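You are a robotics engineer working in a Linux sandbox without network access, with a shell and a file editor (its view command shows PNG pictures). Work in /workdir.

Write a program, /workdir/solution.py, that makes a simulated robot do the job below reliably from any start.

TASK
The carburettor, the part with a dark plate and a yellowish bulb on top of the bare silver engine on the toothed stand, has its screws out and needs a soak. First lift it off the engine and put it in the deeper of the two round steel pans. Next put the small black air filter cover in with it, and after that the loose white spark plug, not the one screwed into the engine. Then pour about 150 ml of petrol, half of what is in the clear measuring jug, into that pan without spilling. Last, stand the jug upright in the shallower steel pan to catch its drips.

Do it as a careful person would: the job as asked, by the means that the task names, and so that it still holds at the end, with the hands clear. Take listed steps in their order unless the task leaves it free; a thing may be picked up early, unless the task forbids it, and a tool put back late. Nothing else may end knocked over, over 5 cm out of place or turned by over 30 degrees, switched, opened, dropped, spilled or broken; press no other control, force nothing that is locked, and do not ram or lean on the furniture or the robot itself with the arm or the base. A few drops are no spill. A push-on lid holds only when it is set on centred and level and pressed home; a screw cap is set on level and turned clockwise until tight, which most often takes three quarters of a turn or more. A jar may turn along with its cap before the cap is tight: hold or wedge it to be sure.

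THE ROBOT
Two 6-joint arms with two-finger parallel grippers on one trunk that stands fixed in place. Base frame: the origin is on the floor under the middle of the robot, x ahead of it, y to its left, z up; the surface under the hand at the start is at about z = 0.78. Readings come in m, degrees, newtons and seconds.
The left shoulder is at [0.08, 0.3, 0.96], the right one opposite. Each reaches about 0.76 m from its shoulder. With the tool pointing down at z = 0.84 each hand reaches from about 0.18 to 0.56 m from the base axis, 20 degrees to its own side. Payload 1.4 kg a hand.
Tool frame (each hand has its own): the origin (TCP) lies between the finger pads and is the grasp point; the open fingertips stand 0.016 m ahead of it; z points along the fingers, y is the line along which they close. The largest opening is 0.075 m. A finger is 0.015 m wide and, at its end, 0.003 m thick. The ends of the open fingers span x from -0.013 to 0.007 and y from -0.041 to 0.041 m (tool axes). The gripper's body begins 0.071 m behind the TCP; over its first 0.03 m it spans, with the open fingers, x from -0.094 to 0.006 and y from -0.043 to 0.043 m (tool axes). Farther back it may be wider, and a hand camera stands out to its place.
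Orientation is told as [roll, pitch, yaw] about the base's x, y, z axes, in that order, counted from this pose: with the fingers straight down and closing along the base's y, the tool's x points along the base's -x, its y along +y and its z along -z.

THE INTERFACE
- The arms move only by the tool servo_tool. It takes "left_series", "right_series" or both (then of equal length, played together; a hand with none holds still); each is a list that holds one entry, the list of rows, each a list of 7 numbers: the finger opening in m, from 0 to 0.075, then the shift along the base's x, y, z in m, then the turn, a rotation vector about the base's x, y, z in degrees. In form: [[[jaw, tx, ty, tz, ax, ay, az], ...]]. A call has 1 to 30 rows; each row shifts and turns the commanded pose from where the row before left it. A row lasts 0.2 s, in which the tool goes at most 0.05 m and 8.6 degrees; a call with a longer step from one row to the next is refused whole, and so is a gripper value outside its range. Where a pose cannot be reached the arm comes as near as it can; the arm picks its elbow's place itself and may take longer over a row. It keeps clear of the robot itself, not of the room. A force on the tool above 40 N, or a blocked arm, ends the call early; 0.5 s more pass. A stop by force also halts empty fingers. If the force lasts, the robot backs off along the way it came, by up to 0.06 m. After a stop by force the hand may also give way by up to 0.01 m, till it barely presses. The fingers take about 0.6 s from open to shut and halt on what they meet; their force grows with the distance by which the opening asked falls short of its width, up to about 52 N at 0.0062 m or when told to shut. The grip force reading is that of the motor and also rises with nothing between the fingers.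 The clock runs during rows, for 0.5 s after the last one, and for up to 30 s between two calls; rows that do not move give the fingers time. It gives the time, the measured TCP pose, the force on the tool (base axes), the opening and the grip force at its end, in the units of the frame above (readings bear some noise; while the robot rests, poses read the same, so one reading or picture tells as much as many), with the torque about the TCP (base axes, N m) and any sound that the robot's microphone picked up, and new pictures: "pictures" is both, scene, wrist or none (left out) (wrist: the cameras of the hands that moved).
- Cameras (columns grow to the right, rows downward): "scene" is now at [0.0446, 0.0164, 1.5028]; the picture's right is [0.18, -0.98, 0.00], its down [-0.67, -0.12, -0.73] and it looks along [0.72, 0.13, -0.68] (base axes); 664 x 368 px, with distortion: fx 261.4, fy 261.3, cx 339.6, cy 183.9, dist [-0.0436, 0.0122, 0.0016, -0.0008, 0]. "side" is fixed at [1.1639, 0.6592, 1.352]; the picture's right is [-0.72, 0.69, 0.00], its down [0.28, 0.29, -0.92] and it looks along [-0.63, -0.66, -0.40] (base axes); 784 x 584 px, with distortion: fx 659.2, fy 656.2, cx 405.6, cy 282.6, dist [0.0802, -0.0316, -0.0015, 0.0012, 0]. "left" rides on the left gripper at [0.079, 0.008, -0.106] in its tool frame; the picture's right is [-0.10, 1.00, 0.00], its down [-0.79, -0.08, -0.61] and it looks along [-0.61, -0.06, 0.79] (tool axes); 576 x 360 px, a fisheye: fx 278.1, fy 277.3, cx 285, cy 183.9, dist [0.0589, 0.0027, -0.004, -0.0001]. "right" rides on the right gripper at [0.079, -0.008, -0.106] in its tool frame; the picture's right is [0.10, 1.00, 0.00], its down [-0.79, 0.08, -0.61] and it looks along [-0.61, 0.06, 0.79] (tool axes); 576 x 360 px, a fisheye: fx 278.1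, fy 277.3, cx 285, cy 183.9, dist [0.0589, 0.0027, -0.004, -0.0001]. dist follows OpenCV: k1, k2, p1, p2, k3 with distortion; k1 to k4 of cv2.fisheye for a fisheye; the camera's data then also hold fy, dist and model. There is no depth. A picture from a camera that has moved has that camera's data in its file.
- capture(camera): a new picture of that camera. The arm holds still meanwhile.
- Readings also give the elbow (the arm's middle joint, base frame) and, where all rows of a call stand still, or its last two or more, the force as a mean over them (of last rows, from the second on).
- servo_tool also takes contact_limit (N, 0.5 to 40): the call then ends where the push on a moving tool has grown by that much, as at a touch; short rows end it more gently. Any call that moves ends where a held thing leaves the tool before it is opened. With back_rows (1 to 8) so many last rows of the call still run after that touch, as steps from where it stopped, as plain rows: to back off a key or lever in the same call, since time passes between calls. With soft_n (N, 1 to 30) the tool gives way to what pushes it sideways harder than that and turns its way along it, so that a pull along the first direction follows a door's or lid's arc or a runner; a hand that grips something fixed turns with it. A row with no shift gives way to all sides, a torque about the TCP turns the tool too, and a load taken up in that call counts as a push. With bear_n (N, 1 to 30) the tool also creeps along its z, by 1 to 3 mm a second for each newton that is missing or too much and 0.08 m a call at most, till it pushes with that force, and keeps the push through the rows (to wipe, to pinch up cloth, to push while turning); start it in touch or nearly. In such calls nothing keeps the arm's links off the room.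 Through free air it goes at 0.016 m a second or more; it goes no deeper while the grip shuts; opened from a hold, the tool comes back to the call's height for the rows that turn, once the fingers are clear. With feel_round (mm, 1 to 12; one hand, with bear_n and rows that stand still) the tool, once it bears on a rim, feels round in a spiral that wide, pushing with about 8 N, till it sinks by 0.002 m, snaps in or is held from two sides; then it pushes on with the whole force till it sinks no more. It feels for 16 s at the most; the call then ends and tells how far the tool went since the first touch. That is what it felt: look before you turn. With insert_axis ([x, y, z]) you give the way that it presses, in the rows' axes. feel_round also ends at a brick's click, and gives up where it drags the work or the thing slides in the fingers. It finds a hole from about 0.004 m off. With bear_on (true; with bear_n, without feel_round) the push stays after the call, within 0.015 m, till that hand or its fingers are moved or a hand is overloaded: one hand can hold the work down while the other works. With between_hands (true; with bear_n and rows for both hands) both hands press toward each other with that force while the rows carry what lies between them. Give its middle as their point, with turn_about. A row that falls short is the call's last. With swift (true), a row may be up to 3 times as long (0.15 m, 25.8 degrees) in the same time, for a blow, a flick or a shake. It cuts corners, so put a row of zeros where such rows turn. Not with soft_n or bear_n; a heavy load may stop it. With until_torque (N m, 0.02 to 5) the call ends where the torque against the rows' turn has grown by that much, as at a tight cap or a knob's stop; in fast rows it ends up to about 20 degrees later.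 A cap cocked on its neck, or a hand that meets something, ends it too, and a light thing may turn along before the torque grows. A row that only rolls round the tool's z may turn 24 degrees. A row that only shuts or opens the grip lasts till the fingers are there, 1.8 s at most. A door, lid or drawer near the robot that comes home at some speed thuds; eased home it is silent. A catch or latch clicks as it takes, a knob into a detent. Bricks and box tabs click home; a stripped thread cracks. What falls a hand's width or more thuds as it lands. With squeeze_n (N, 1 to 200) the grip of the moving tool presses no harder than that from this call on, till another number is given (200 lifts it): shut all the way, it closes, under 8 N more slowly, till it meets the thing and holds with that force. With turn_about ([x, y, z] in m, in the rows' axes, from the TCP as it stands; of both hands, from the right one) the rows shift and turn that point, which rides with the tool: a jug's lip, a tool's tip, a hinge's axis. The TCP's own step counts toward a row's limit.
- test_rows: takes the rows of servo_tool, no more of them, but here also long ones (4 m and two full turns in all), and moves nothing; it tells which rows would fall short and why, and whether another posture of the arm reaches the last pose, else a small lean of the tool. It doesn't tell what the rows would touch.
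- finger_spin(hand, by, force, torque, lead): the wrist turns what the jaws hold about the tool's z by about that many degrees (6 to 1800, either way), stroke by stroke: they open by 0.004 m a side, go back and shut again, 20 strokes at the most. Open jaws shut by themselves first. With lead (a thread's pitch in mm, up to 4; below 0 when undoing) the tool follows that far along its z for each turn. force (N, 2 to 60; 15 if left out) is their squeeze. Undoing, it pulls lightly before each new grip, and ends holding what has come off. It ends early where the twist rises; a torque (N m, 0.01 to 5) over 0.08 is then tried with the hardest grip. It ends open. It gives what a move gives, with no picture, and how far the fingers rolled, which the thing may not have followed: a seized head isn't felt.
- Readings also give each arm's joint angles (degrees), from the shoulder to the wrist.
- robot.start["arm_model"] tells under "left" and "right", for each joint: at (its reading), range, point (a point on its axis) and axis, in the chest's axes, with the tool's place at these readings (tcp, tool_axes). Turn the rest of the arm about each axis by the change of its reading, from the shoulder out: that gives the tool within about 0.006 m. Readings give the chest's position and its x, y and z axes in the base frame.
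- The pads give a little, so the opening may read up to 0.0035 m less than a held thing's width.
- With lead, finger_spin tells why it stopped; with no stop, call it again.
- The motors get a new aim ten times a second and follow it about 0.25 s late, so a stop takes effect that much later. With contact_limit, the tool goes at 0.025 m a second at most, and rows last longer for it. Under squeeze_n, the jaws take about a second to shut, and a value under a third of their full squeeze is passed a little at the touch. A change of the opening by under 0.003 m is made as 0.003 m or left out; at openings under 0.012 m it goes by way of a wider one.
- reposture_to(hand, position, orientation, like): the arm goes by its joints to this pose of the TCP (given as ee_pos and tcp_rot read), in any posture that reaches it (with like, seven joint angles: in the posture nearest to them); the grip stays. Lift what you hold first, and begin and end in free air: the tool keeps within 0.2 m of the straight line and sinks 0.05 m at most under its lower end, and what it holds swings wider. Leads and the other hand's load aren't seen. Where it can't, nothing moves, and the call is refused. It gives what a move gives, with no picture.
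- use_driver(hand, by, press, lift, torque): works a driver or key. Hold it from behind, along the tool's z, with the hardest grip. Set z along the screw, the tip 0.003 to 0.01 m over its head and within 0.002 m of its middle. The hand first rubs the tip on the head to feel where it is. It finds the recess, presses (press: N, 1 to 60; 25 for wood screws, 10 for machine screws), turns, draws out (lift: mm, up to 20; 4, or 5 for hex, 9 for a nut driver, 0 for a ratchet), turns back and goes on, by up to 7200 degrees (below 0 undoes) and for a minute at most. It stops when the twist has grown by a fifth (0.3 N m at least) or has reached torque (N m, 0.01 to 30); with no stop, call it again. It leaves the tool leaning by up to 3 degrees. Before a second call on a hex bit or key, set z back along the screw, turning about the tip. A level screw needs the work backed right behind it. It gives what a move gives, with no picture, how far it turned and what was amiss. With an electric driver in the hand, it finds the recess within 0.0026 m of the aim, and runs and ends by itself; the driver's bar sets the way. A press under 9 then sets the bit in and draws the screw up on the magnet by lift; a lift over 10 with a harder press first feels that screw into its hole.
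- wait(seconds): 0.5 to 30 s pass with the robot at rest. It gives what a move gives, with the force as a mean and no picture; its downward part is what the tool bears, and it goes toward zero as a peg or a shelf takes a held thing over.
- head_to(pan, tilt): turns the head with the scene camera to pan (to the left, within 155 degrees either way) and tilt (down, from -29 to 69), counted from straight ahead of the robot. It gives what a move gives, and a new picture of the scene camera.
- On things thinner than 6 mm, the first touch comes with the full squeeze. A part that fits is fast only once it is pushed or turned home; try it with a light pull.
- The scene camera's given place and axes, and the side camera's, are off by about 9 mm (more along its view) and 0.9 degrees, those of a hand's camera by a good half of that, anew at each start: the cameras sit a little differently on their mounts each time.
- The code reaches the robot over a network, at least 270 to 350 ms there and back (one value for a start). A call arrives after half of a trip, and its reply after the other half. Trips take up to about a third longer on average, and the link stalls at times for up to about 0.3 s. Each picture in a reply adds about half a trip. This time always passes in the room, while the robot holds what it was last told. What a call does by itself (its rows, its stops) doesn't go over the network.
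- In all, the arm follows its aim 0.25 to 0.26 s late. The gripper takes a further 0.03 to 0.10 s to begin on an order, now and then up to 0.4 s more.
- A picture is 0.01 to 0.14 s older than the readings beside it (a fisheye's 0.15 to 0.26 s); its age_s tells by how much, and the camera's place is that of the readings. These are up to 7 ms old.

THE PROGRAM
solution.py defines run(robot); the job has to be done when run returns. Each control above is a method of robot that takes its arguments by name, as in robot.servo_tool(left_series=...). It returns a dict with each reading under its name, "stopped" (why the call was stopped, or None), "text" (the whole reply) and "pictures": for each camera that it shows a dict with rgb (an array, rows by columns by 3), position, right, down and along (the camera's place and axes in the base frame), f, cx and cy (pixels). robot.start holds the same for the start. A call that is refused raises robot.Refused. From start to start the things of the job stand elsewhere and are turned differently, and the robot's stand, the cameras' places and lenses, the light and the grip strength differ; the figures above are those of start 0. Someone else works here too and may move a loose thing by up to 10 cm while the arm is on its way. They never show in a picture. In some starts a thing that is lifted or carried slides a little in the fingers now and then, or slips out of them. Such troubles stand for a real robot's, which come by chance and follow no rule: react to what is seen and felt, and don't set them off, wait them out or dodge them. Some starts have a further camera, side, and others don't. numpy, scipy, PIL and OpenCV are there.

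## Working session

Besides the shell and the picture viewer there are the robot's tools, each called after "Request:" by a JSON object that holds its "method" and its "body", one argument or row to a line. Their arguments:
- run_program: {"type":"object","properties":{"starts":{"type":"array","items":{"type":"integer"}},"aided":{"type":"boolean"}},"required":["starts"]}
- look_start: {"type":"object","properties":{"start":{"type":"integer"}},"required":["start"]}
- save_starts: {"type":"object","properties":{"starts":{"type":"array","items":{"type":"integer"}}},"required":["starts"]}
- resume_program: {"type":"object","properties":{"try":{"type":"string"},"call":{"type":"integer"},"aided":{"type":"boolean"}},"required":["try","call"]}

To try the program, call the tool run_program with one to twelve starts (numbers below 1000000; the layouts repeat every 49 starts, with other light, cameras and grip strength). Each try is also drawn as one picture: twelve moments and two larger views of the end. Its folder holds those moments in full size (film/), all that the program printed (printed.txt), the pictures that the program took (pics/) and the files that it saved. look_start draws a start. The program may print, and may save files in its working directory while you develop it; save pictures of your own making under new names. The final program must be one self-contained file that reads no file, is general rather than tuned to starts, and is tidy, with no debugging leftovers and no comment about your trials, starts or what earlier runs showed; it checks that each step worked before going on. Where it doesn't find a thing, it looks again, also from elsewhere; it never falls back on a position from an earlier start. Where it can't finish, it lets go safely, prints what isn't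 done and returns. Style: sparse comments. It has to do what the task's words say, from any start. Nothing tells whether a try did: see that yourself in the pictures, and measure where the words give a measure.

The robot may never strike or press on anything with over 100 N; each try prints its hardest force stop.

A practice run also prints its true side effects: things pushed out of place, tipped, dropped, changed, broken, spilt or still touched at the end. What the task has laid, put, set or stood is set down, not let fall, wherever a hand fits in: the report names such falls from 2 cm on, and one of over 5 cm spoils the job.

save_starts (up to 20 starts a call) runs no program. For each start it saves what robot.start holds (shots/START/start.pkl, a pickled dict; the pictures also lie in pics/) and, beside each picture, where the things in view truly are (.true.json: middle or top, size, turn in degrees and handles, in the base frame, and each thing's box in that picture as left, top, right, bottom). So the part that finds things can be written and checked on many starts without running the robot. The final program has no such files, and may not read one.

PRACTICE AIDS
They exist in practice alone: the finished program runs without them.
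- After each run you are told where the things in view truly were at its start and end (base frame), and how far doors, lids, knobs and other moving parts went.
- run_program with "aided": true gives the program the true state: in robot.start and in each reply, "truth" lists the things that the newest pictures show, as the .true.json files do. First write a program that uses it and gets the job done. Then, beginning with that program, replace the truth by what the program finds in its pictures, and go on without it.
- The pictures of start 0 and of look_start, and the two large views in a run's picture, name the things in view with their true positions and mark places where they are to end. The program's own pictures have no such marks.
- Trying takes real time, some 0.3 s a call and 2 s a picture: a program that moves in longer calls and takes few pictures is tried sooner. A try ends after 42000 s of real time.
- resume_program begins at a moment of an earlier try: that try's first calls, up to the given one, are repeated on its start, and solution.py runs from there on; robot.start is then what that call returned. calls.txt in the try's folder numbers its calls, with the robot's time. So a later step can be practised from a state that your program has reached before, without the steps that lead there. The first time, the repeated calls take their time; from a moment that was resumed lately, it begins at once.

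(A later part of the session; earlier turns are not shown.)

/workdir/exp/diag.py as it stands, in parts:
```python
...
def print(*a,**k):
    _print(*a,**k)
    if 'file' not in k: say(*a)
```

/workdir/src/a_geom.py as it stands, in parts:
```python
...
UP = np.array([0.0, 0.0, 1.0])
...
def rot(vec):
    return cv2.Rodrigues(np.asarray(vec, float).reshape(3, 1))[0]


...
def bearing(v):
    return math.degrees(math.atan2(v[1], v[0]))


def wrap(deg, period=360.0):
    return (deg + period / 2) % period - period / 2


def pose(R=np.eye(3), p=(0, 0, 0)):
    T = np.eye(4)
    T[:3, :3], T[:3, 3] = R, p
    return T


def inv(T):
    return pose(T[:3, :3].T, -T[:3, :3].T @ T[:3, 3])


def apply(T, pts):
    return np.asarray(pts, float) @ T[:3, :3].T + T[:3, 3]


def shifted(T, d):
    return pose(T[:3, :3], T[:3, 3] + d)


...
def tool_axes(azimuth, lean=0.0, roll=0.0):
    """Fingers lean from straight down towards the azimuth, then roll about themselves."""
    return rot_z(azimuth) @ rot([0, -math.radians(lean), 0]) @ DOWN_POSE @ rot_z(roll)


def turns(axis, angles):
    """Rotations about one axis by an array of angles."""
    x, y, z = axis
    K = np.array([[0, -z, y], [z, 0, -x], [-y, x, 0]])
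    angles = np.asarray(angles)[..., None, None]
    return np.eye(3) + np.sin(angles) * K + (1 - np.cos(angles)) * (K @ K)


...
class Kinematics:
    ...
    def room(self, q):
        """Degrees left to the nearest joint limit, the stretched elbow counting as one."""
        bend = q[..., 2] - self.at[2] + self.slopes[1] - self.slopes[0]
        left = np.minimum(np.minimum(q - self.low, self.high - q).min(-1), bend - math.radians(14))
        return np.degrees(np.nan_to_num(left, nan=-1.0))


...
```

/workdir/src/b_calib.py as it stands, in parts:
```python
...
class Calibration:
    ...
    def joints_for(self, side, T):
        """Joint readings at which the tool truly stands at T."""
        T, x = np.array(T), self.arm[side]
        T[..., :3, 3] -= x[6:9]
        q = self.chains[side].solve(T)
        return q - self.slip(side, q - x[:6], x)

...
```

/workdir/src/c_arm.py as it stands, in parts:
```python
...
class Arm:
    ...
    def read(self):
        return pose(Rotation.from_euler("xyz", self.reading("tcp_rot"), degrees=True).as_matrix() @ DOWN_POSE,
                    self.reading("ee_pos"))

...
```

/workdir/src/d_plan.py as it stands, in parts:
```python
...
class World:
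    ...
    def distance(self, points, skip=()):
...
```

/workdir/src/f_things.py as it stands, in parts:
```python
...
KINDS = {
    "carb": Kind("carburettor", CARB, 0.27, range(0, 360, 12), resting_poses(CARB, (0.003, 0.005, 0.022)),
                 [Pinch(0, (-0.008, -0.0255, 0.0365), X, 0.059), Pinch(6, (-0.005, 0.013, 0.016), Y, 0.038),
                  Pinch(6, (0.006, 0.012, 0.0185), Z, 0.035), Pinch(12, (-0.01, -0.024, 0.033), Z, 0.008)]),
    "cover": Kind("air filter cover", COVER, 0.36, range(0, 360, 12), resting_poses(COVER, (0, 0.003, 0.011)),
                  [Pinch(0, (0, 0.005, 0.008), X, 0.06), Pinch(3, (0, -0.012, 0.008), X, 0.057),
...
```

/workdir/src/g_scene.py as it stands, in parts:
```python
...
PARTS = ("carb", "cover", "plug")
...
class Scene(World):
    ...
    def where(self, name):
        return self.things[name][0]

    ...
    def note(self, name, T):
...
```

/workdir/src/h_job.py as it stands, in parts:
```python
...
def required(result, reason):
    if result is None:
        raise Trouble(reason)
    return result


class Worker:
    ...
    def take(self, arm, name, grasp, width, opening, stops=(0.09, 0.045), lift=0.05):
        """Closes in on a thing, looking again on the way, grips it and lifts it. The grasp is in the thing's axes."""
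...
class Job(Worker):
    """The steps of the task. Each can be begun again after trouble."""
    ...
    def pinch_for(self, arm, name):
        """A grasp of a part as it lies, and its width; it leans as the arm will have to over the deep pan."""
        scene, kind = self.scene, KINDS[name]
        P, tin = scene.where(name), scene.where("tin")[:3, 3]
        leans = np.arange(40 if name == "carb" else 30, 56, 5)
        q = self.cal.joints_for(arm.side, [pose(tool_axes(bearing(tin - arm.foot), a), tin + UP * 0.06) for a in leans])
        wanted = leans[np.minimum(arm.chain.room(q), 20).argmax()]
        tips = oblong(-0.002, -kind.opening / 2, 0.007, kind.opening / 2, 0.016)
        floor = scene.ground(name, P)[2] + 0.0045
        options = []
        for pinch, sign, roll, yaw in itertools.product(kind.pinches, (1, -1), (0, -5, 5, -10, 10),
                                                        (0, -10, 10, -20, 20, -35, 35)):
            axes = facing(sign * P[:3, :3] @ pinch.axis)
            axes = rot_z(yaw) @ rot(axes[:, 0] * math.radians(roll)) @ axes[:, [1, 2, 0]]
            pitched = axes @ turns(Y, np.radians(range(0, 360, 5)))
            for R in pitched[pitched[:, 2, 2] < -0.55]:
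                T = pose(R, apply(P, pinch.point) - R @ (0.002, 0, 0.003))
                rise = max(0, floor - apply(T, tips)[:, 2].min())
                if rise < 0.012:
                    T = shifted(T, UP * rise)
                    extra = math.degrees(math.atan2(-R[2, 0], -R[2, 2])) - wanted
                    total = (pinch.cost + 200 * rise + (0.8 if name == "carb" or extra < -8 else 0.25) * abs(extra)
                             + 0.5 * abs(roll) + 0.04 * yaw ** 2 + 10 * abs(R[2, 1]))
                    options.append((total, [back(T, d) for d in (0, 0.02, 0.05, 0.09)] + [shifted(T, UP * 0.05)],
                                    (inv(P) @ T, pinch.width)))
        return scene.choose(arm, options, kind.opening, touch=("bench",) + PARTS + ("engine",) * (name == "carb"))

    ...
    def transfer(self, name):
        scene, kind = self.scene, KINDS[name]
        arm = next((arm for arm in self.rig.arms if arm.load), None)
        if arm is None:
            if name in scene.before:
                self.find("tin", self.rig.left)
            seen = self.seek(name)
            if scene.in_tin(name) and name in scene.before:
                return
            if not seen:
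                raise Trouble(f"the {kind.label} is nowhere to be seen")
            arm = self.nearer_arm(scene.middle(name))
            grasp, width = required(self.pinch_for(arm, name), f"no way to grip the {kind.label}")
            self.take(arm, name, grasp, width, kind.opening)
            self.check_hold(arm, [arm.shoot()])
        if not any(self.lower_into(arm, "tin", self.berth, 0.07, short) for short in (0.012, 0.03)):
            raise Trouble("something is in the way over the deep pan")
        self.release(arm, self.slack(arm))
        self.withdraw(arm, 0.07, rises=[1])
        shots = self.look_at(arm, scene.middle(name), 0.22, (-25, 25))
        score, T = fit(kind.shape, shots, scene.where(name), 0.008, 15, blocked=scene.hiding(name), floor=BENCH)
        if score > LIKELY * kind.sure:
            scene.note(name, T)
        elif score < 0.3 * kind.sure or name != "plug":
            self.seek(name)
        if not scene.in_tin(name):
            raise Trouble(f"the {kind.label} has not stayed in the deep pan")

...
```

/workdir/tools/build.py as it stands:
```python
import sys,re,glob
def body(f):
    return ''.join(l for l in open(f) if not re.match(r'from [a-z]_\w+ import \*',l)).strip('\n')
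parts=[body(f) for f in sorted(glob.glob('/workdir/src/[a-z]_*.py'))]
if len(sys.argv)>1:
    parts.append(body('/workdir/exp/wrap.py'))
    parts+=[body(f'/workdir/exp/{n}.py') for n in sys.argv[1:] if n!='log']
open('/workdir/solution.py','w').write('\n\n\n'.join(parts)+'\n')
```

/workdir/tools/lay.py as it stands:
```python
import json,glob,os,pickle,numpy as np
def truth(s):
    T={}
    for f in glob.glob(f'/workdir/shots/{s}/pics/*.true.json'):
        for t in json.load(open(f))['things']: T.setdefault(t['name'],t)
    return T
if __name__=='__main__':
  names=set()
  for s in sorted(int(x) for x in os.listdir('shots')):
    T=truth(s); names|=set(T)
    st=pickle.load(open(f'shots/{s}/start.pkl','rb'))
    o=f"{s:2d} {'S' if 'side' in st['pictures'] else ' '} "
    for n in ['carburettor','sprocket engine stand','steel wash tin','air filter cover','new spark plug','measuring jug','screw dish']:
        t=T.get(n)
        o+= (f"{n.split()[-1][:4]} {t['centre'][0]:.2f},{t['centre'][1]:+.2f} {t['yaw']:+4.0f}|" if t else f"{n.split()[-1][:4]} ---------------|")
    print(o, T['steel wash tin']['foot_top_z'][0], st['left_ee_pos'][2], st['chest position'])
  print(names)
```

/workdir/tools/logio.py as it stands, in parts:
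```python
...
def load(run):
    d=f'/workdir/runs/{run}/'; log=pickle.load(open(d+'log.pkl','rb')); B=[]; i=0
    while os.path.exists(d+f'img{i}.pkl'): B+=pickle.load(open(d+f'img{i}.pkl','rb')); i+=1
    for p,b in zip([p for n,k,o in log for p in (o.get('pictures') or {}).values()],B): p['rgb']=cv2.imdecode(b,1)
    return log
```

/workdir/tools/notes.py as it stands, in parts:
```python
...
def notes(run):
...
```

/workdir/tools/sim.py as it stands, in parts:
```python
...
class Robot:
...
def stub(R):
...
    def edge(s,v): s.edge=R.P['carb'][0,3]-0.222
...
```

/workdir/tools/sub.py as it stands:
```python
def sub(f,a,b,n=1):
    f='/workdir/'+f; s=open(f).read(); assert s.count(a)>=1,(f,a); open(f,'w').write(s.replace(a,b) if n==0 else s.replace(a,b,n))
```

```bash
cd /workdir && cat tools/sim.py; cat tools/par.sh; cat tools/ls.py; cat tools/logio.py
```

```text
"""offline planning check: perfect servo, perception from truth. usage: par.sh tools/sim.py [starts]"""
import sys,os,time,pickle,traceback
sys.path[:0]=['/workdir/src','/workdir/tools']
from lay import truth
import h_job,g_scene
from h_job import *
np.set_printoptions(precision=3,suppress=True,linewidth=170)
NAMES={'carb':'carburettor','cover':'air filter cover','plug':'new spark plug','tin':'steel wash tin','dish':'screw dish','jug':'measuring jug'}
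class Robot:
    class Refused(Exception): pass
    def __init__(s,k):
        s.start=pickle.load(open(f'/workdir/shots/{k}/start.pkl','rb')); T=truth(k); s.now=dict(s.start)
        s.P={n:pose(rot_z(T[m]['yaw']),T[m]['centre'][:2]+[T[m]['foot_top_z'][0]]) for n,m in NAMES.items()}
        s.P['jug']=s.P['jug']@pose(p=[-0.0155,0,0]); s.P['plug']=shifted(s.P['plug'],UP*0.009)@pose(rot(Y*np.pi/2))
        s.ch={h:Kinematics(s.start['arm_model'][h],pose(np.eye(3),s.start['chest position'])) for h in SIDES}
        s.cmd={h:s.ch[h].home.copy() for h in SIDES}; s.T=dict(s.cmd); s.held={}; s.rows=s.calls=s.pics=0; s.notes=[]
    def servo_tool(s,**kw):
        h='left' if 'left_series' in kw else 'right'; far=False; s.calls+=1
        for r in kw[h+'_series'][0]:
            assert np.linalg.norm(r[1:4])<=0.05 and np.linalg.norm(r[4:])<=8.6 and 0<=r[0]<=0.075,r
            s.rows+=1; C=s.cmd[h]; s.cmd[h]=C=pose(rot(np.radians(r[4:]))@C[:3,:3],C[:3,3]+r[1:4]); q=s.ch[h].solve(C)
            if np.isnan(q).any() or (q<s.ch[h].low).any() or (q>s.ch[h].high).any(): far=True; continue
            s.T[h]=C; s.now[h+'_joint angles']=np.insert(np.degrees(q),2,0).tolist(); s.now[h+'_ee_pos']=C[:3,3].tolist()
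            s.now[h+'_tcp_rot']=Rotation.from_matrix(C[:3,:3]@DOWN_POSE).as_euler('xyz',degrees=True).tolist()
            if r[0]==0 and h not in s.held:
                n=min(s.P,key=lambda n:KINDS[n].shape.distance(apply(inv(s.P[n]),C[:3,3])))
                s.held[h]=(n,inv(C)@s.P[n]); s.now[h+'_width']={'carb':.059,'cover':.056,'plug':.02}.get(n,.0096)
            elif r[0]>0:
                if h in s.held:
                    n=s.held.pop(h)[0]; ref=s.P['tin' if n!='jug' else 'dish']; d=(apply(s.P[n],KINDS[n].shape.middle)-ref[:3,3])*1e3
                    s.notes.append(f"{n}@{d[0]:.0f},{d[1]:.0f},{d[2]:.0f} y{bearing(s.P[n][:3,0 if n!='plug' else 2]):.0f} t{math.degrees(math.acos(min(1,s.P[n][2,2]))):.0f} r{s.ch[h].room(q):.0f}")
                s.now[h+'_width']=r[0]
            if h in s.held: s.P[s.held[h][0]]=C@s.held[h][1]
        if far: s.notes.append('FAR'); s.cmd[h]=s.T[h].copy()
        return dict(s.now,**({'x out of reach':1} if far else {}))
    def capture(s,camera): s.pics+=1; return dict(pictures=s.start['pictures'])
    def head_to(s,**kw): s.pics+=1; return dict(s.now)
    def wait(s,**kw): return dict(s.now)
def stub(R):
    Calibration.solve=lambda c:{'a':8}; Calibration.learn=lambda c,s:None; Calibration.link=lambda *a:None
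    Scene.guesses=lambda s,n,v:[R.P[n]]; Scene.identify=lambda s,n,v,h,g:(0.5,R.P[n]); Scene.track=lambda s,n,a,b:False
    def edge(s,v): s.edge=R.P['carb'][0,3]-0.222
    Scene.find_edge=edge; h_job.in_hand=lambda sh,shots,H,roll=0:H
    h_job.fit=lambda sh,v,T,*a,**k:(0.5,T); vols=iter([300]*3+[150]*9); h_job.petrol_in=lambda s,H:(0.5,next(vols))
if __name__=='__main__':
    starts=[int(x) for x in sys.argv[2:]] or sorted(int(x) for x in os.listdir('/workdir/shots'))
    for k in starts[int(sys.argv[1])::2]:
        R=Robot(k); stub(R); t=time.process_time(); h_job.print=lambda s:R.notes.append('|'+s+'|')
        try: run(R)
        except Exception: print(traceback.format_exc())
        print(f's {k:2d} cpu {time.process_time()-t:.0f} calls {R.calls} rows {R.rows} pics {R.pics}',' ; '.join(R.notes),flush=True)
#!/bin/bash
export OMP_NUM_THREADS=1 OPENBLAS_NUM_THREADS=1; f=$1; shift
python $f 0 "$@" >/tmp/o0 2>&1 & python $f 1 "$@" >/tmp/o1 2>&1; wait
if grep -q Traceback /tmp/o0 /tmp/o1; then cat /tmp/o0 /tmp/o1; else sort -k2,2 -s /tmp/o0 /tmp/o1; fi
import logio
import sys,pickle,glob
from mont import *
run=sys.argv[1]; pat=sys.argv[2]
log=logio.load(run); notes=pickle.load(open(f'runs/{run}/notes.pkl','rb'))
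ims=[]
for n,i in notes:
    if any(n.startswith(p) for p in pat.split(',')):
        p=list(log[i][2]['pictures'].values())[0]; im=(255*(p['rgb'][::-1,::-1,::-1]/255)**0.75).astype(np.uint8).copy(); cv2.putText(im,f'{i} {n}',(3,14),0,0.5,(0,255,255),1); ims.append(im)
a=int(sys.argv[3]) if len(sys.argv)>3 else 0; b=int(sys.argv[4]) if len(sys.argv)>4 else a+12
print(len(ims)); mont(ims[a:b],'v/a.png',3)
import pickle,os,cv2
def load(run):
    d=f'/workdir/runs/{run}/'; log=pickle.load(open(d+'log.pkl','rb')); B=[]; i=0
    while os.path.exists(d+f'img{i}.pkl'): B+=pickle.load(open(d+f'img{i}.pkl','rb')); i+=1
    for p,b in zip([p for n,k,o in log for p in (o.get('pictures') or {}).values()],B): p['rgb']=cv2.imdecode(b,1)
    return log
```

```bash
cd /workdir && cat tools/sub.py && cat > /tmp/e1.py <<'EOF'
import sys; sys.path.insert(0,'/workdir/tools')
from sub import sub
f='/workdir/src/h_job.py'
sub(f,'''            pitched = axes @ turns(Y, np.radians(range(0, 360, 5)))
''','''            pitched = axes @ turns(Y, np.radians(range(0, 360, 5)))
            contacts = apply(P, pinch.point + np.outer((-0.5, 0.5), pinch.axis) * pinch.width)
''')
sub(f,'''                if rise < 0.012:
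                    T = shifted(T, UP * rise)
''','''                T = shifted(T, UP * rise)
                if rise < 0.012 and apply(inv(T), contacts)[:, 2].max() < 0.0135:
''')
sub(f,'''                                    (inv(P) @ T, pinch.width)))''','''                                    (inv(P) @ T, pinch)))''')
sub(f,'''A grasp of a part as it lies, and its width;''','''A grasp of a part as it lies, and its pinch;''')
sub(f,'''            grasp, width = required(self.pinch_for(arm, name), f"no way to grip the {kind.label}")
            self.take(arm, name, grasp, width, kind.opening)
''','''            grasp, pinch = required(self.pinch_for(arm, name), f"no way to grip the {kind.label}")
            self.take(arm, name, grasp, pinch.width, kind.opening)
            # The pads turn the part square to themselves.
            axis = arm.load.pose[:3, :3] @ pinch.axis
            arm.load = arm.load._replace(pose=pose(rot(np.cross(axis, Y) * np.sign(axis[1]))) @ arm.load.pose)
''')
EOF
python /tmp/e1.py
python - <<'EOF'
import re
s=open('/workdir/tools/sim.py').read()
s=s.replace("if __name__=='__main__':","""_pf=Job.pinch_for
def pf(s,arm,n):
    o=_pf(s,arm,n)
    if o is not None:
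        T=s.scene.where(n)@o[0]; ax=inv(o[0])[:3,:3]@o[1].axis
        s.rig.robot.notes.append(f"<{n} p{o[1].cost} lean{math.degrees(math.atan2(-T[2,0],-T[2,2])):.0f} roll{math.degrees(math.asin(T[2,1])):.0f} off{math.degrees(math.acos(min(1,abs(ax[1])))):.0f}>")
    return o
Job.pinch_for=pf
if __name__=='__main__':""")
open('/workdir/tools/sim.py','w').write(s)
EOF
timeout 550 tools/par.sh tools/sim.py 18 19 0 1 2 3
```

```text
def sub(f,a,b,n=1):
    f='/workdir/'+f; s=open(f).read(); assert s.count(a)>=1,(f,a); open(f,'w').write(s.replace(a,b) if n==0 else s.replace(a,b,n))
Traceback (most recent call last):
  File "/workdir/tools/sim.py", line 57, in <module>
    try: run(R)
         ~~~^^^
  File "/workdir/src/h_job.py", line 576, in run
    reason = job.attempt(step, tries)
  File "/workdir/src/h_job.py", line 552, in attempt
    step()
    ~~~~^^
  File "/workdir/src/h_job.py", line 571, in <lambda>
    *((f"put the {KINDS[name].label} in the deep pan", lambda name=name: job.transfer(name), 6)
                                                                         ~~~~~~~~~~~~^^^^^^
  File "/workdir/src/h_job.py", line 356, in transfer
    grasp, width = required(self.pinch_for(arm, name), f"no way to grip the {kind.label}")
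                            ~~~~~~~~~~~~~~^^^^^^^^^^^
  File "/workdir/tools/sim.py", line 49, in pf
    T=s.scene.where(n)@o[0]; ax=inv(o[0])[:3,:3]@o[1].axis
                                                 ^^^^^^^^^
AttributeError: 'float' object has no attribute 'axis'

s 18 cpu 3 calls 33 rows 590 pics 25 
Traceback (most recent call last):
  File "/workdir/tools/sim.py", line 57, in <module>
    try: run(R)
         ~~~^^^
  File "/workdir/src/h_job.py", line 576, in run
    reason = job.attempt(step, tries)
  File "/workdir/src/h_job.py", line 552, in attempt
    step()
    ~~~~^^
  File "/workdir/src/h_job.py", line 571, in <lambda>
    *((f"put the {KINDS[name].label} in the deep pan", lambda name=name: job.transfer(name), 6)
                                                                         ~~~~~~~~~~~~^^^^^^
  File "/workdir/src/h_job.py", line 356, in transfer
    grasp, width = required(self.pinch_for(arm, name), f"no way to grip the {kind.label}")
                            ~~~~~~~~~~~~~~^^^^^^^^^^^
  File "/workdir/tools/sim.py", line 49, in pf
    T=s.scene.where(n)@o[0]; ax=inv(o[0])[:3,:3]@o[1].axis
                                                 ^^^^^^^^^
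AttributeError: 'float' object has no attribute 'axis'

s  0 cpu 2 calls 33 rows 581 pics 25 
Traceback (most recent call last):
  File "/workdir/tools/sim.py", line 57, in <module>
    try: run(R)
         ~~~^^^
  File "/workdir/src/h_job.py", line 576, in run
    reason = job.attempt(step, tries)
  File "/workdir/src/h_job.py", line 552, in attempt
    step()
    ~~~~^^
  File "/workdir/src/h_job.py", line 571, in <lambda>
    *((f"put the {KINDS[name].label} in the deep pan", lambda name=name: job.transfer(name), 6)
                                                                         ~~~~~~~~~~~~^^^^^^
  File "/workdir/src/h_job.py", line 356, in transfer
    grasp, width = required(self.pinch_for(arm, name), f"no way to grip the {kind.label}")
                            ~~~~~~~~~~~~~~^^^^^^^^^^^
  File "/workdir/tools/sim.py", line 49, in pf
    T=s.scene.where(n)@o[0]; ax=inv(o[0])[:3,:3]@o[1].axis
                                                 ^^^^^^^^^
AttributeError: 'float' object has no attribute 'axis'

s  2 cpu 2 calls 32 rows 580 pics 25 
Traceback (most recent call last):
  File "/workdir/tools/sim.py", line 57, in <module>
    try: run(R)
         ~~~^^^
  File "/workdir/src/h_job.py", line 576, in run
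    reason = job.attempt(step, tries)
  File "/workdir/src/h_job.py", line 552, in attempt
    step()
    ~~~~^^
  File "/workdir/src/h_job.py", line 571, in <lambda>
    *((f"put the {KINDS[name].label} in the deep pan", lambda name=name: job.transfer(name), 6)
                                                                         ~~~~~~~~~~~~^^^^^^
  File "/workdir/src/h_job.py", line 356, in transfer
    grasp, width = required(self.pinch_for(arm, name), f"no way to grip the {kind.label}")
                            ~~~~~~~~~~~~~~^^^^^^^^^^^
  File "/workdir/tools/sim.py", line 49, in pf
    T=s.scene.where(n)@o[0]; ax=inv(o[0])[:3,:3]@o[1].axis
                                                 ^^^^^^^^^
AttributeError: 'float' object has no attribute 'axis'

s 19 cpu 2 calls 33 rows 593 pics 25 
Traceback (most recent call last):
  File "/workdir/tools/sim.py", line 57, in <module>
    try: run(R)
         ~~~^^^
  File "/workdir/src/h_job.py", line 576, in run
    reason = job.attempt(step, tries)
  File "/workdir/src/h_job.py", line 552, in attempt
    step()
    ~~~~^^
  File "/workdir/src/h_job.py", line 571, in <lambda>
    *((f"put the {KINDS[name].label} in the deep pan", lambda name=name: job.transfer(name), 6)
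                                                                         ~~~~~~~~~~~~^^^^^^
  File "/workdir/src/h_job.py", line 356, in transfer
    grasp, width = required(self.pinch_for(arm, name), f"no way to grip the {kind.label}")
                            ~~~~~~~~~~~~~~^^^^^^^^^^^
  File "/workdir/tools/sim.py", line 49, in pf
    T=s.scene.where(n)@o[0]; ax=inv(o[0])[:3,:3]@o[1].axis
                                                 ^^^^^^^^^
AttributeError: 'float' object has no attribute 'axis'

s  1 cpu 2 calls 33 rows 608 pics 25 
Traceback (most recent call last):
  File "/workdir/tools/sim.py", line 57, in <module>
    try: run(R)
         ~~~^^^
  File "/workdir/src/h_job.py", line 576, in run
    reason = job.attempt(step, tries)
  File "/workdir/src/h_job.py", line 552, in attempt
    step()
    ~~~~^^
  File "/workdir/src/h_job.py", line 571, in <lambda>
    *((f"put the {KINDS[name].label} in the deep pan", lambda name=name: job.transfer(name), 6)
                                                                         ~~~~~~~~~~~~^^^^^^
  File "/workdir/src/h_job.py", line 356, in transfer
    grasp, width = required(self.pinch_for(arm, name), f"no way to grip the {kind.label}")
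                            ~~~~~~~~~~~~~~^^^^^^^^^^^
  File "/workdir/tools/sim.py", line 49, in pf
    T=s.scene.where(n)@o[0]; ax=inv(o[0])[:3,:3]@o[1].axis
                                                 ^^^^^^^^^
AttributeError: 'float' object has no attribute 'axis'

s  3 cpu 2 calls 33 rows 594 pics 25 Traceback (most recent call last):
  File "/tmp/e1.py", line 4, in <module>
    sub(f,'''            pitched = axes @ turns(Y, np.radians(range(0, 360, 5)))
    ~~~^^^^^^^^^^^^^^^^^^^^^^^^^^^^^^^^^^^^^^^^^^^^^^^^^^^^^^^^^^^^^^^^^^^^^^^^^
    ''','''            pitched = axes @ turns(Y, np.radians(range(0, 360, 5)))
    ^^^^^^^^^^^^^^^^^^^^^^^^^^^^^^^^^^^^^^^^^^^^^^^^^^^^^^^^^^^^^^^^^^^^^^^^^^
                contacts = apply(P, pinch.point + np.outer((-0.5, 0.5), pinch.axis) * pinch.width)
                ^^^^^^^^^^^^^^^^^^^^^^^^^^^^^^^^^^^^^^^^^^^^^^^^^^^^^^^^^^^^^^^^^^^^^^^^^^^^^^^^^^
    ''')
    ^^^^
  File "/workdir/tools/sub.py", line 2, in sub
    f='/workdir/'+f; s=open(f).read(); assert s.count(a)>=1,(f,a); open(f,'w').write(s.replace(a,b) if n==0 else s.replace(a,b,n))
                       ~~~~^^^
FileNotFoundError: [Errno 2] No such file or directory: '/workdir//workdir/src/h_job.py'
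```

```bash
cd /workdir && sed -i "s#f='/workdir/src/h_job.py'#f='src/h_job.py'#" /tmp/e1.py && python /tmp/e1.py && timeout 550 tools/par.sh tools/sim.py 18 19 0 1 2 3 | tail -12 | cut -c1-420
```

```text
s  0 cpu 15 calls 214 rows 2558 pics 102 <carb p0 lean50 roll0 off0> ; carb@-11,9,31 y-170 t0 r55 ; <cover p15 lean25 roll10 off10> ; cover@84,524,13 y12 t0 r21 ; cover@84,524,13 y12 t0 r20 ; |Trouble: the fingers have no proper hold| ; cover@84,524,13 y12 t0 r20 ; <cover p15 lean25 roll10 off10> ; cover@84,524,13 y12 t0 r21 ; cover@84,524,13 y12 t0 r20 ; |Trouble: the fingers have no proper hold| ; cover@84,524,13 y
s  1 cpu 32 calls 168 rows 2185 pics 100 <carb p0 lean40 roll0 off0> ; carb@-11,9,27 y-170 t0 r66 ; <cover p0 lean30 roll0 off0> ; cover@-15,9,61 y20 t0 r47 ; <plug p0 lean30 roll-0 off0> ; plug@42,-21,29 y-3 t102 r32 ; jug@-219,-252,73 y-82 t0 r37 ; jug@1,-20,88 y-70 t0 r29 ; |Done; poured about 150 of 300 ml.|
s  2 cpu 35 calls 150 rows 2013 pics 92 <carb p0 lean40 roll0 off0> ; carb@-11,9,27 y-170 t0 r65 ; <cover p0 lean30 roll0 off0> ; cover@-12,9,61 y-160 t0 r58 ; <plug p0 lean25 roll-0 off0> ; plug@36,-33,33 y-3 t102 r38 ; jug@-1,-21,88 y-75 t0 r28 ; |Done; poured about 150 of 300 ml.|
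s  3 cpu 33 calls 169 rows 2218 pics 100 <carb p0 lean40 roll0 off0> ; carb@-11,9,27 y-170 t0 r63 ; <cover p0 lean30 roll0 off0> ; cover@-12,9,61 y-160 t0 r42 ; <plug p0 lean25 roll-0 off0> ; plug@51,3,37 y-80 t65 r52 ; jug@-149,-237,73 y-159 t0 r40 ; jug@5,-19,88 y-60 t0 r50 ; |Done; poured about 150 of 300 ml.|
s 18 cpu 29 calls 219 rows 2806 pics 102 <carb p0 lean40 roll0 off0> ; carb@-11,9,27 y-170 t0 r63 ; <cover p15 lean-10 roll-10 off14> ; cover@127,511,13 y132 t0 r30 ; cover@127,511,13 y132 t0 r29 ; |Trouble: the fingers have no proper hold| ; cover@127,511,13 y132 t0 r29 ; <cover p15 lean-10 roll-10 off14> ; cover@127,511,13 y132 t0 r30 ; cover@127,511,13 y132 t0 r29 ; |Trouble: the fingers have no proper hold| ; cov
s 19 cpu 27 calls 171 rows 2208 pics 100 <carb p0 lean40 roll0 off0> ; carb@-11,9,27 y-170 t0 r45 ; <cover p0 lean30 roll0 off0> ; cover@-18,9,65 y0 t12 r34 ; <plug p0 lean30 roll-0 off10> ; plug@58,-13,35 y-135 t71 r32 ; jug@-181,-343,73 y-57 t0 r32 ; jug@5,-20,88 y-60 t0 r49 ; |Done; poured about 150 of 300 ml.|
```

```bash
cd /workdir && cat > /tmp/c1.py <<'EOF'
import sys; sys.path[:0]=['/workdir/tools','/workdir/src']
from sim import *
starts=[int(x) for x in sys.argv[2:]] or sorted(int(x) for x in os.listdir('/workdir/shots'))
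for k in starts[int(sys.argv[1])::2]:
    R=Robot(k); stub(R); j=Job(R)
    for n in KINDS: j.scene.note(n,R.P[n])
    j.scene.before['carb']=1; j.scene.note('carb',shifted(R.P['tin'],UP*0.004))
    arm=j.rig.left; o=j.pinch_for(arm,'cover'); P=R.P['cover']
    d=P[:3,3]-arm.foot
    # least lean at grasp height & above
    L=[]
    for z in (0.02,0.065,0.11):
        leans=np.arange(-20,50,1); q=j.cal.joints_for('left',[pose(tool_axes(bearing(d),a),P[:3,3]+UP*z) for a in leans]); ok=arm.chain.room(q)>4
        L.append(int(leans[ok][0]))
    print(f's {k:2d} r {np.hypot(*d[:2]):.3f} az {bearing(d):.0f} yaw-az {wrap(2*(bearing(P[:3,0])-bearing(d)))/2:.0f} minlean {L} engine {j.scene.distance(P[:3,3]+UP*0.1,("bench","cover")):.3f}',R.notes,flush=True)
EOF
timeout 550 tools/par.sh /tmp/c1.py
```

```text
s  0 r 0.512 az 14 yaw-az -2 minlean [8, 11, 14] engine 0.145 ['<cover p15 lean25 roll10 off10>']
s  1 r 0.382 az 19 yaw-az -31 minlean [-20, -16, -11] engine 0.201 ['<cover p0 lean30 roll0 off0>']
s  2 r 0.445 az 10 yaw-az 43 minlean [-8, -5, -1] engine 0.110 ['<cover p0 lean30 roll0 off0>']
s  3 r 0.432 az 13 yaw-az -0 minlean [-11, -7, -3] engine 0.114 ['<cover p0 lean30 roll0 off0>']
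s  4 r 0.370 az 9 yaw-az -9 minlean [-20, -18, -13] engine 0.139 ['<cover p0 lean25 roll0 off0>']
s  5 r 0.356 az 14 yaw-az 18 minlean [-20, -20, -15] engine 0.121 ['<cover p0 lean40 roll0 off0>']
s  6 r 0.434 az 19 yaw-az 73 minlean [-10, -7, -3] engine 0.174 ['<cover p0 lean30 roll0 off0>']
s  7 r 0.394 az 11 yaw-az 20 minlean [-18, -14, -9] engine 0.147 ['<cover p0 lean30 roll0 off0>']
s  8 r 0.496 az 9 yaw-az -2 minlean [5, 7, 10] engine 0.091 ['<cover p15 lean30 roll5 off11>']
s  9 r 0.350 az 18 yaw-az 21 minlean [-20, -20, -15] engine 0.140 ['<cover p0 lean30 roll0 off0>']
s 10 r 0.372 az 0 yaw-az 68 minlean [-20, -18, -12] engine 0.088 ['<cover p0 lean30 roll0 off0>']
s 11 r 0.470 az 13 yaw-az -31 minlean [-2, 0, 4] engine 0.122 ['<cover p3 lean10 roll0 off0>']
s 12 r 0.392 az 6 yaw-az 72 minlean [-18, -14, -9] engine 0.079 ['<cover p0 lean50 roll0 off0>']
s 13 r 0.375 az 26 yaw-az 61 minlean [-20, -17, -12] engine 0.146 ['<cover p0 lean30 roll0 off0>']
s 14 r 0.348 az 19 yaw-az 11 minlean [-20, -20, -16] engine 0.140 ['<cover p0 lean30 roll0 off0>']
s 15 r 0.396 az 7 yaw-az -8 minlean [-18, -14, -9] engine 0.125 ['<cover p0 lean25 roll0 off0>']
s 16 r 0.353 az 19 yaw-az -36 minlean [-20, -20, -15] engine 0.151 ['<cover p0 lean30 roll0 off0>']
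s 17 r 0.429 az 7 yaw-az 8 minlean [-11, -8, -3] engine 0.087 ['<cover p0 lean35 roll0 off0>']
s 18 r 0.427 az 6 yaw-az -54 minlean [-12, -8, -4] engine 0.076 ['<cover p15 lean-10 roll-10 off14>']
s 19 r 0.335 az 29 yaw-az 9 minlean [-20, -20, -18] engine 0.184 ['<cover p0 lean30 roll0 off0>']
s 20 r 0.492 az 11 yaw-az 4 minlean [4, 6, 9] engine 0.102 ['<cover p0 lean25 roll0 off0>']
s 21 r 0.552 az 4 yaw-az 47 minlean [18, 20, 23] engine 0.097 ['<cover p0 lean40 roll0 off0>']
s 23 r 0.273 az 28 yaw-az -55 minlean [-20, -20, -20] engine 0.148 ['<cover p0 lean30 roll0 off0>']
s 24 r 0.343 az 20 yaw-az 18 minlean [-20, -20, -16] engine 0.156 ['<cover p0 lean30 roll0 off0>']
s 25 r 0.318 az 17 yaw-az 87 minlean [-20, -20, -20] engine 0.123 ['<cover p0 lean30 roll0 off0>']
s 26 r 0.375 az 11 yaw-az 4 minlean [-20, -17, -12] engine 0.107 ['<cover p0 lean25 roll0 off0>']
s 27 r 0.463 az 9 yaw-az 86 minlean [-4, -1, 2] engine 0.108 ['<cover p0 lean30 roll0 off0>']
s 28 r 0.530 az 24 yaw-az -79 minlean [13, 15, 18] engine 0.185 ['<cover p0 lean45 roll0 off0>']
s 29 r 0.352 az 33 yaw-az -62 minlean [-20, -20, -15] engine 0.159 ['<cover p0 lean30 roll0 off0>']
s 30 r 0.312 az 19 yaw-az 33 minlean [-20, -20, -20] engine 0.130 ['<cover p0 lean30 roll0 off0>']
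s 31 r 0.362 az 13 yaw-az -40 minlean [-20, -19, -14] engine 0.165 ['<cover p0 lean30 roll0 off0>']
s 32 r 0.463 az 10 yaw-az 52 minlean [-4, -1, 2] engine 0.163 ['<cover p0 lean35 roll0 off0>']
s 33 r 0.268 az 27 yaw-az -19 minlean [-20, -20, -20] engine 0.145 ['<cover p0 lean30 roll0 off0>']
s 34 r 0.376 az 36 yaw-az -68 minlean [-20, -17, -12] engine 0.185 ['<cover p0 lean30 roll0 off0>']
s 35 r 0.393 az 0 yaw-az 49 minlean [-18, -14, -9] engine 0.090 ['<cover p0 lean35 roll0 off0>']
s 36 r 0.308 az 25 yaw-az -40 minlean [-20, -20, -20] engine 0.114 ['<cover p0 lean30 roll0 off0>']
s 37 r 0.317 az 19 yaw-az -39 minlean [-20, -20, -20] engine 0.130 ['<cover p0 lean30 roll0 off0>']
s 38 r 0.449 az 15 yaw-az 54 minlean [-7, -4, 0] engine 0.201 ['<cover p0 lean30 roll0 off0>']
s 39 r 0.441 az 15 yaw-az -5 minlean [-9, -6, -1] engine 0.185 ['<cover p3 lean30 roll0 off0>']
```

```bash
cd /workdir && cat > /tmp/e2.py <<'EOF'
import sys; sys.path.insert(0,'/workdir/tools')
from sub import sub
f='src/h_job.py'
sub(f,'''                                                        (0, -10, 10, -20, 20, -35, 35)):''','''                                                        (0, -10, 10, -20, 20, -32, 32, -45, 45)):''')
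sub(f,'''                             + 0.5 * abs(roll) + 0.04 * yaw ** 2 + 10 * abs(R[2, 1]))''','''                             + (2 if name == "cover" else 0.5) * abs(roll) + 10 * abs(R[2, 1])
                             + (0.04 * yaw ** 2 if name == "carb" else 0.4 * abs(yaw)))''')
sub('tools/sim.py',"s.now[h+'_width']={'carb':.059,'cover':.056,'plug':.02}.get(n,.0096)","s.now[h+'_width']=s.w if n in PARTS else .0096")
sub('tools/sim.py',"        s.rig.robot.notes.append(f\"<","        s.rig.robot.w=o[1].width; s.rig.robot.notes.append(f\"<")
EOF
python /tmp/e2.py; timeout 550 tools/par.sh /tmp/c1.py 0 8 18 11 20 39 21
```

```text
s  0 r 0.512 az 14 yaw-az -2 minlean [8, 11, 14] engine 0.145 ['<cover p15 lean30 roll0 off20>']
s  8 r 0.496 az 9 yaw-az -2 minlean [5, 7, 10] engine 0.091 ['<cover p15 lean30 roll0 off20>']
s 11 r 0.470 az 13 yaw-az -31 minlean [-2, 0, 4] engine 0.122 ['<cover p15 lean30 roll0 off20>']
s 18 r 0.427 az 6 yaw-az -54 minlean [-12, -8, -4] engine 0.076 ['<cover p15 lean40 roll0 off45>']
s 20 r 0.492 az 11 yaw-az 4 minlean [4, 6, 9] engine 0.102 ['<cover p0 lean25 roll0 off0>']
s 21 r 0.552 az 4 yaw-az 47 minlean [18, 20, 23] engine 0.097 ['<cover p0 lean40 roll0 off0>']
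s 39 r 0.441 az 15 yaw-az -5 minlean [-9, -6, -1] engine 0.185 ['<cover p3 lean30 roll0 off0>']
```

```bash
cd /workdir; timeout 1500 tools/par.sh tools/sim.py > /tmp/simall.txt; sed -E 's/<[^>]*roll-?0 off0> ; //g' /tmp/simall.txt | cut -c1-260
```

```text
Still running in the background as job /tmp/bash_jobs.1000/e27bb5fa1805 (pid 5843).
```

```bash
cd /workdir && sed -E 's/<[^>]*roll-?0 off0> ; //g; s/; \|Done; poured about 150 of 300 ml.\|/OK/; s/ r[0-9]+ / /g' /tmp/simall.txt | cut -c1-230
```

```text
s  0 cpu 37 calls 153 rows 2003 pics 92 carb@-11,9,31 y-170 t0 ; <cover p15 lean30 roll0 off20> ; cover@-17,9,64 y0 t0 ; plug@45,-3,33 y-57 t65 ; jug@-11,-20,88 y-105 t0 OK
s  1 cpu 33 calls 167 rows 2160 pics 100 carb@-11,9,27 y-170 t0 ; cover@-15,9,61 y20 t0 ; plug@45,-12,28 y-59 t78 ; jug@-219,-252,73 y-82 t0 ; jug@1,-20,88 y-70 t0 OK
s  2 cpu 33 calls 150 rows 2013 pics 92 carb@-11,9,27 y-170 t0 ; cover@-12,9,61 y-160 t0 ; plug@36,-33,33 y-3 t102 ; jug@-1,-21,88 y-75 t0 OK
s  3 cpu 31 calls 170 rows 2253 pics 100 carb@-11,9,27 y-170 t0 ; cover@-12,9,61 y-160 t0 ; plug@54,6,33 y-123 t65 ; jug@-149,-237,73 y-159 t0 ; jug@5,-19,88 y-60 t0 OK
s  4 cpu 38 calls 172 rows 2197 pics 100 carb@-13,2,25 y-150 t0 ; cover@-15,-0,59 y40 t0 ; plug@45,18,28 y-40 t90 ; jug@-234,-148,73 y-75 t0 ; jug@4,-19,88 y-60 t0 OK
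s  5 cpu 31 calls 169 rows 2175 pics 100 carb@-11,9,27 y-170 t0 ; cover@-15,9,61 y20 t0 ; <plug p0 lean35 roll-0 off10> ; plug@49,-6,36 y-91 t65 ; jug@-278,-199,73 y-69 t0 ; jug@1,-20,88 y-70 t0 OK
s  6 cpu 46 calls 166 rows 2177 pics 100 carb@-12,1,25 y-160 t0 ; cover@-15,-0,58 y20 t0 ; plug@45,-15,22 y17 t102 ; jug@-372,-217,73 y-75 t0 ; jug@-11,-21,88 y-105 t0 OK
s  7 cpu 36 calls 173 rows 2269 pics 100 carb@-13,2,25 y-150 t0 ; cover@-18,0,59 y-140 t0 ; plug@45,12,28 y37 t102 ; jug@-222,-130,73 y-157 t0 ; jug@4,-18,88 y-60 t0 OK
s  8 cpu 43 calls 175 rows 2303 pics 100 carb@-11,9,27 y-170 t0 ; <cover p15 lean30 roll0 off20> ; cover@-13,9,61 y160 t0 ; plug@42,-18,23 y0 t78 ; jug@-126,-302,73 y-64 t0 ; jug@5,-20,88 y-60 t0 OK
s  9 cpu 41 calls 172 rows 2255 pics 100 carb@-11,9,27 y-170 t0 ; cover@-15,9,61 y20 t0 ; plug@42,-18,28 y1 t78 ; jug@-208,-155,73 y-144 t0 ; jug@-1,-20,88 y-75 t0 OK
s 10 cpu 40 calls 169 rows 2217 pics 100 carb@-11,9,27 y-170 t0 ; cover@-12,9,61 y20 t0 ; plug@48,-27,29 y-146 t66 ; jug@-267,-176,73 y-74 t0 ; jug@4,-18,88 y-60 t0 OK
s 11 cpu 40 calls 168 rows 2180 pics 100 carb@-11,9,27 y-170 t0 ; <cover p15 lean30 roll0 off20> ; cover@-10,10,61 y40 t0 ; plug@51,6,32 y-60 t78 ; jug@-261,-320,73 y-79 t0 ; jug@-0,-22,88 y-75 t0 OK
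s 12 cpu 34 calls 169 rows 2185 pics 100 carb@-12,7,27 y-160 t0 ; cover@-15,6,61 y-160 t0 ; plug@51,6,30 y-60 t78 ; jug@-204,-174,73 y-137 t0 ; jug@5,-20,88 y-60 t0 OK
s 13 cpu 39 calls 167 rows 2115 pics 100 carb@-12,1,24 y-160 t0 ; cover@-15,0,58 y20 t0 ; <plug p0 lean25 roll-0 off10> ; plug@44,-7,23 y10 t88 ; jug@-215,-24,73 y-48 t0 ; jug@7,-17,88 y-50 t0 OK
s 14 cpu 37 calls 169 rows 2235 pics 100 carb@-12,1,25 y-160 t0 ; cover@-15,-0,58 y20 t0 ; plug@45,-15,22 y17 t102 ; jug@-224,-317,73 y-95 t0 ; jug@5,-20,88 y-60 t0 OK
s 15 cpu 40 calls 168 rows 2183 pics 100 carb@-11,9,27 y-170 t0 ; cover@-15,9,61 y-180 t0 ; plug@45,-12,27 y-59 t78 ; jug@-242,-130,73 y-78 t0 ; jug@6,-17,88 y-55 t0 OK
s 16 cpu 36 calls 169 rows 2180 pics 100 carb@-12,7,27 y-160 t0 ; cover@-15,6,61 y-160 t0 ; plug@54,0,29 y-121 t78 ; jug@-261,-153,73 y-56 t0 ; jug@4,-19,88 y-60 t0 OK
s 17 cpu 32 calls 170 rows 2252 pics 100 carb@-13,2,25 y-150 t0 ; cover@-15,0,59 y-160 t0 ; plug@45,6,27 y-39 t78 ; jug@-329,-145,73 y-60 t0 ; jug@-1,-21,88 y-75 t0 OK
s 18 cpu 33 calls 169 rows 2238 pics 100 carb@-11,9,27 y-170 t0 ; <cover p15 lean40 roll0 off45> ; cover@-11,10,61 y41 t0 ; plug@45,-9,27 y-59 t78 ; jug@-234,-123,73 y-66 t0 ; jug@4,-18,88 y-60 t0 OK
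s 19 cpu 32 calls 170 rows 2189 pics 100 carb@-11,9,27 y-170 t0 ; cover@-18,9,65 y0 t12 ; <plug p0 lean30 roll-0 off10> ; plug@58,-10,34 y-135 t71 ; jug@-181,-343,73 y-57 t0 ; jug@5,-20,88 y-60 t0 OK
s 20 cpu 35 calls 152 rows 2036 pics 92 carb@-11,9,27 y-170 t0 ; cover@-15,9,61 y-160 t0 ; plug@51,6,31 y-60 t78 ; jug@-4,-21,88 y-85 t0 OK
s 21 cpu 33 calls 168 rows 2137 pics 100 carb@-12,1,24 y-160 t0 ; cover@-15,0,58 y20 t0 ; plug@48,3,29 y-39 t78 ; jug@-267,-271,73 y-64 t0 ; jug@5,-20,88 y-60 t0 OK
s 23 cpu 38 calls 169 rows 2178 pics 100 carb@-11,9,27 y-170 t0 ; cover@-15,9,61 y-0 t0 ; plug@45,-9,21 y-60 t90 ; jug@-231,-360,73 y-85 t0 ; jug@10,-15,88 y-40 t0 OK
s 24 cpu 34 calls 155 rows 2103 pics 92 carb@-11,9,27 y-170 t0 ; cover@-15,9,61 y20 t0 ; plug@45,-9,27 y-59 t78 ; jug@8,-18,88 y-50 t0 OK
s 25 cpu 30 calls 152 rows 2040 pics 92 carb@-11,9,27 y-170 t0 ; cover@-15,9,66 y180 t12 ; <plug p0 lean35 roll-0 off10> ; plug@49,-5,33 y-69 t76 ; jug@-4,-21,88 y-85 t0 OK
s 26 cpu 35 calls 167 rows 2199 pics 100 carb@-11,9,27 y-170 t0 ; cover@-15,9,61 y-160 t0 ; plug@51,6,31 y-60 t78 ; jug@-345,-359,73 y-73 t0 ; jug@5,-20,88 y-60 t0 OK
s 27 cpu 34 calls 174 rows 2237 pics 100 carb@-12,1,25 y-160 t0 ; cover@-15,-0,58 y20 t0 ; plug@45,-15,22 y17 t102 ; jug@-207,-103,73 y-169 t0 ; jug@-4,-21,88 y-85 t0 OK
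s 28 cpu 35 calls 151 rows 2089 pics 91 carb@-12,1,25 y-160 t0 ; cover@-15,-0,58 y-140 t0 ; <plug p0 lean40 roll-0 off20> ; plug@50,25,38 y-81 t83 ; jug@-14,-26,97 y-80 t15 OK
s 29 cpu 37 calls 170 rows 2206 pics 100 carb@-12,1,25 y-160 t0 ; cover@-15,-0,58 y20 t0 ; <plug p0 lean25 roll-0 off10> ; plug@45,-14,22 y8 t97 ; jug@-161,-250,73 y-46 t0 ; jug@3,-21,88 y-65 t0 OK
s 30 cpu 41 calls 168 rows 2181 pics 100 carb@-11,9,27 y-170 t0 ; cover@-15,9,61 y180 t0 ; plug@42,-18,23 y0 t78 ; jug@-224,-62,73 y-41 t0 ; jug@1,-20,88 y-70 t0 OK
s 31 cpu 34 calls 165 rows 2116 pics 100 carb@-11,9,27 y-170 t0 ; cover@-15,9,61 y-160 t0 ; plug@57,-9,33 y-126 t66 ; jug@-336,-138,73 y-81 t0 ; jug@-1,-20,88 y-75 t0 OK
s 32 cpu 32 calls 169 rows 2159 pics 100 carb@-12,1,24 y-160 t0 ; cover@-15,0,58 y-140 t0 ; plug@45,12,35 y-39 t78 ; jug@-287,-311,73 y-86 t0 ; jug@-2,-22,88 y-80 t0 OK
s 33 cpu 35 calls 170 rows 2156 pics 100 carb@-13,2,25 y-150 t0 ; cover@-15,0,59 y40 t0 ; plug@45,6,27 y-39 t78 ; jug@-232,-158,73 y-169 t0 ; jug@7,-16,88 y-50 t0 OK
s 34 cpu 40 calls 164 rows 2140 pics 100 carb@-11,9,29 y-170 t0 ; cover@-15,9,63 y180 t0 ; <plug p0 lean25 roll-0 off10> ; plug@42,-17,23 y10 t90 ; jug@-118,-303,73 y-69 t0 ; jug@5,-20,88 y-60 t0 OK
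s 35 cpu 40 calls 188 rows 2394 pics 108 carb@-11,9,27 y-170 t0 ; cover@-15,9,61 y-180 t0 ; plug@45,-12,27 y-59 t78 ; jug@-136,-307,73 y153 t0 ; jug@-135,-328,73 y-147 t0 ; jug@5,-19,88 y-60 t0 OK
s 36 cpu 37 calls 169 rows 2186 pics 100 carb@-11,9,29 y-170 t0 ; cover@-15,9,63 y180 t0 ; <plug p0 lean25 roll-0 off10> ; plug@42,-17,24 y-11 t80 ; jug@-328,-127,73 y-56 t0 ; jug@1,-21,88 y-70 t0 OK
s 37 cpu 37 calls 167 rows 2137 pics 100 carb@-11,9,27 y-170 t0 ; cover@-12,9,61 y20 t0 ; plug@51,6,32 y-60 t78 ; jug@-185,-316,73 y-61 t0 ; jug@5,-20,88 y-60 t0 OK
s 38 cpu 37 calls 168 rows 2166 pics 100 carb@-12,5,24 y180 t0 ; cover@-15,3,58 y20 t0 ; plug@45,-12,27 y-59 t78 ; jug@-336,-62,73 y-58 t0 ; jug@-8,-20,88 y-95 t0 OK
s 39 cpu 36 calls 168 rows 2198 pics 100 carb@-11,9,27 y-170 t0 ; cover@-15,9,69 y-0 t12 ; plug@48,-6,33 y-59 t78 ; jug@-154,-286,73 y-79 t0 ; jug@5,-19,88 y-60 t0 OK
```

```bash
cd /workdir && echo '{"19":{"carb":22},"26":{"carb":12},"20":{"carb":3}}' > drops.json && python tools/build.py diag drop && python -c "import ast;ast.parse(open('solution.py').read())"; df -h /workdir | tail -1; free -m
```

```text
/dev/vda        252G  3.6G   78G   5% /
               total        used        free      shared  buff/cache   available
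Mem:            3984         354        3349          13         507        3630
Swap:              0           0           0
```

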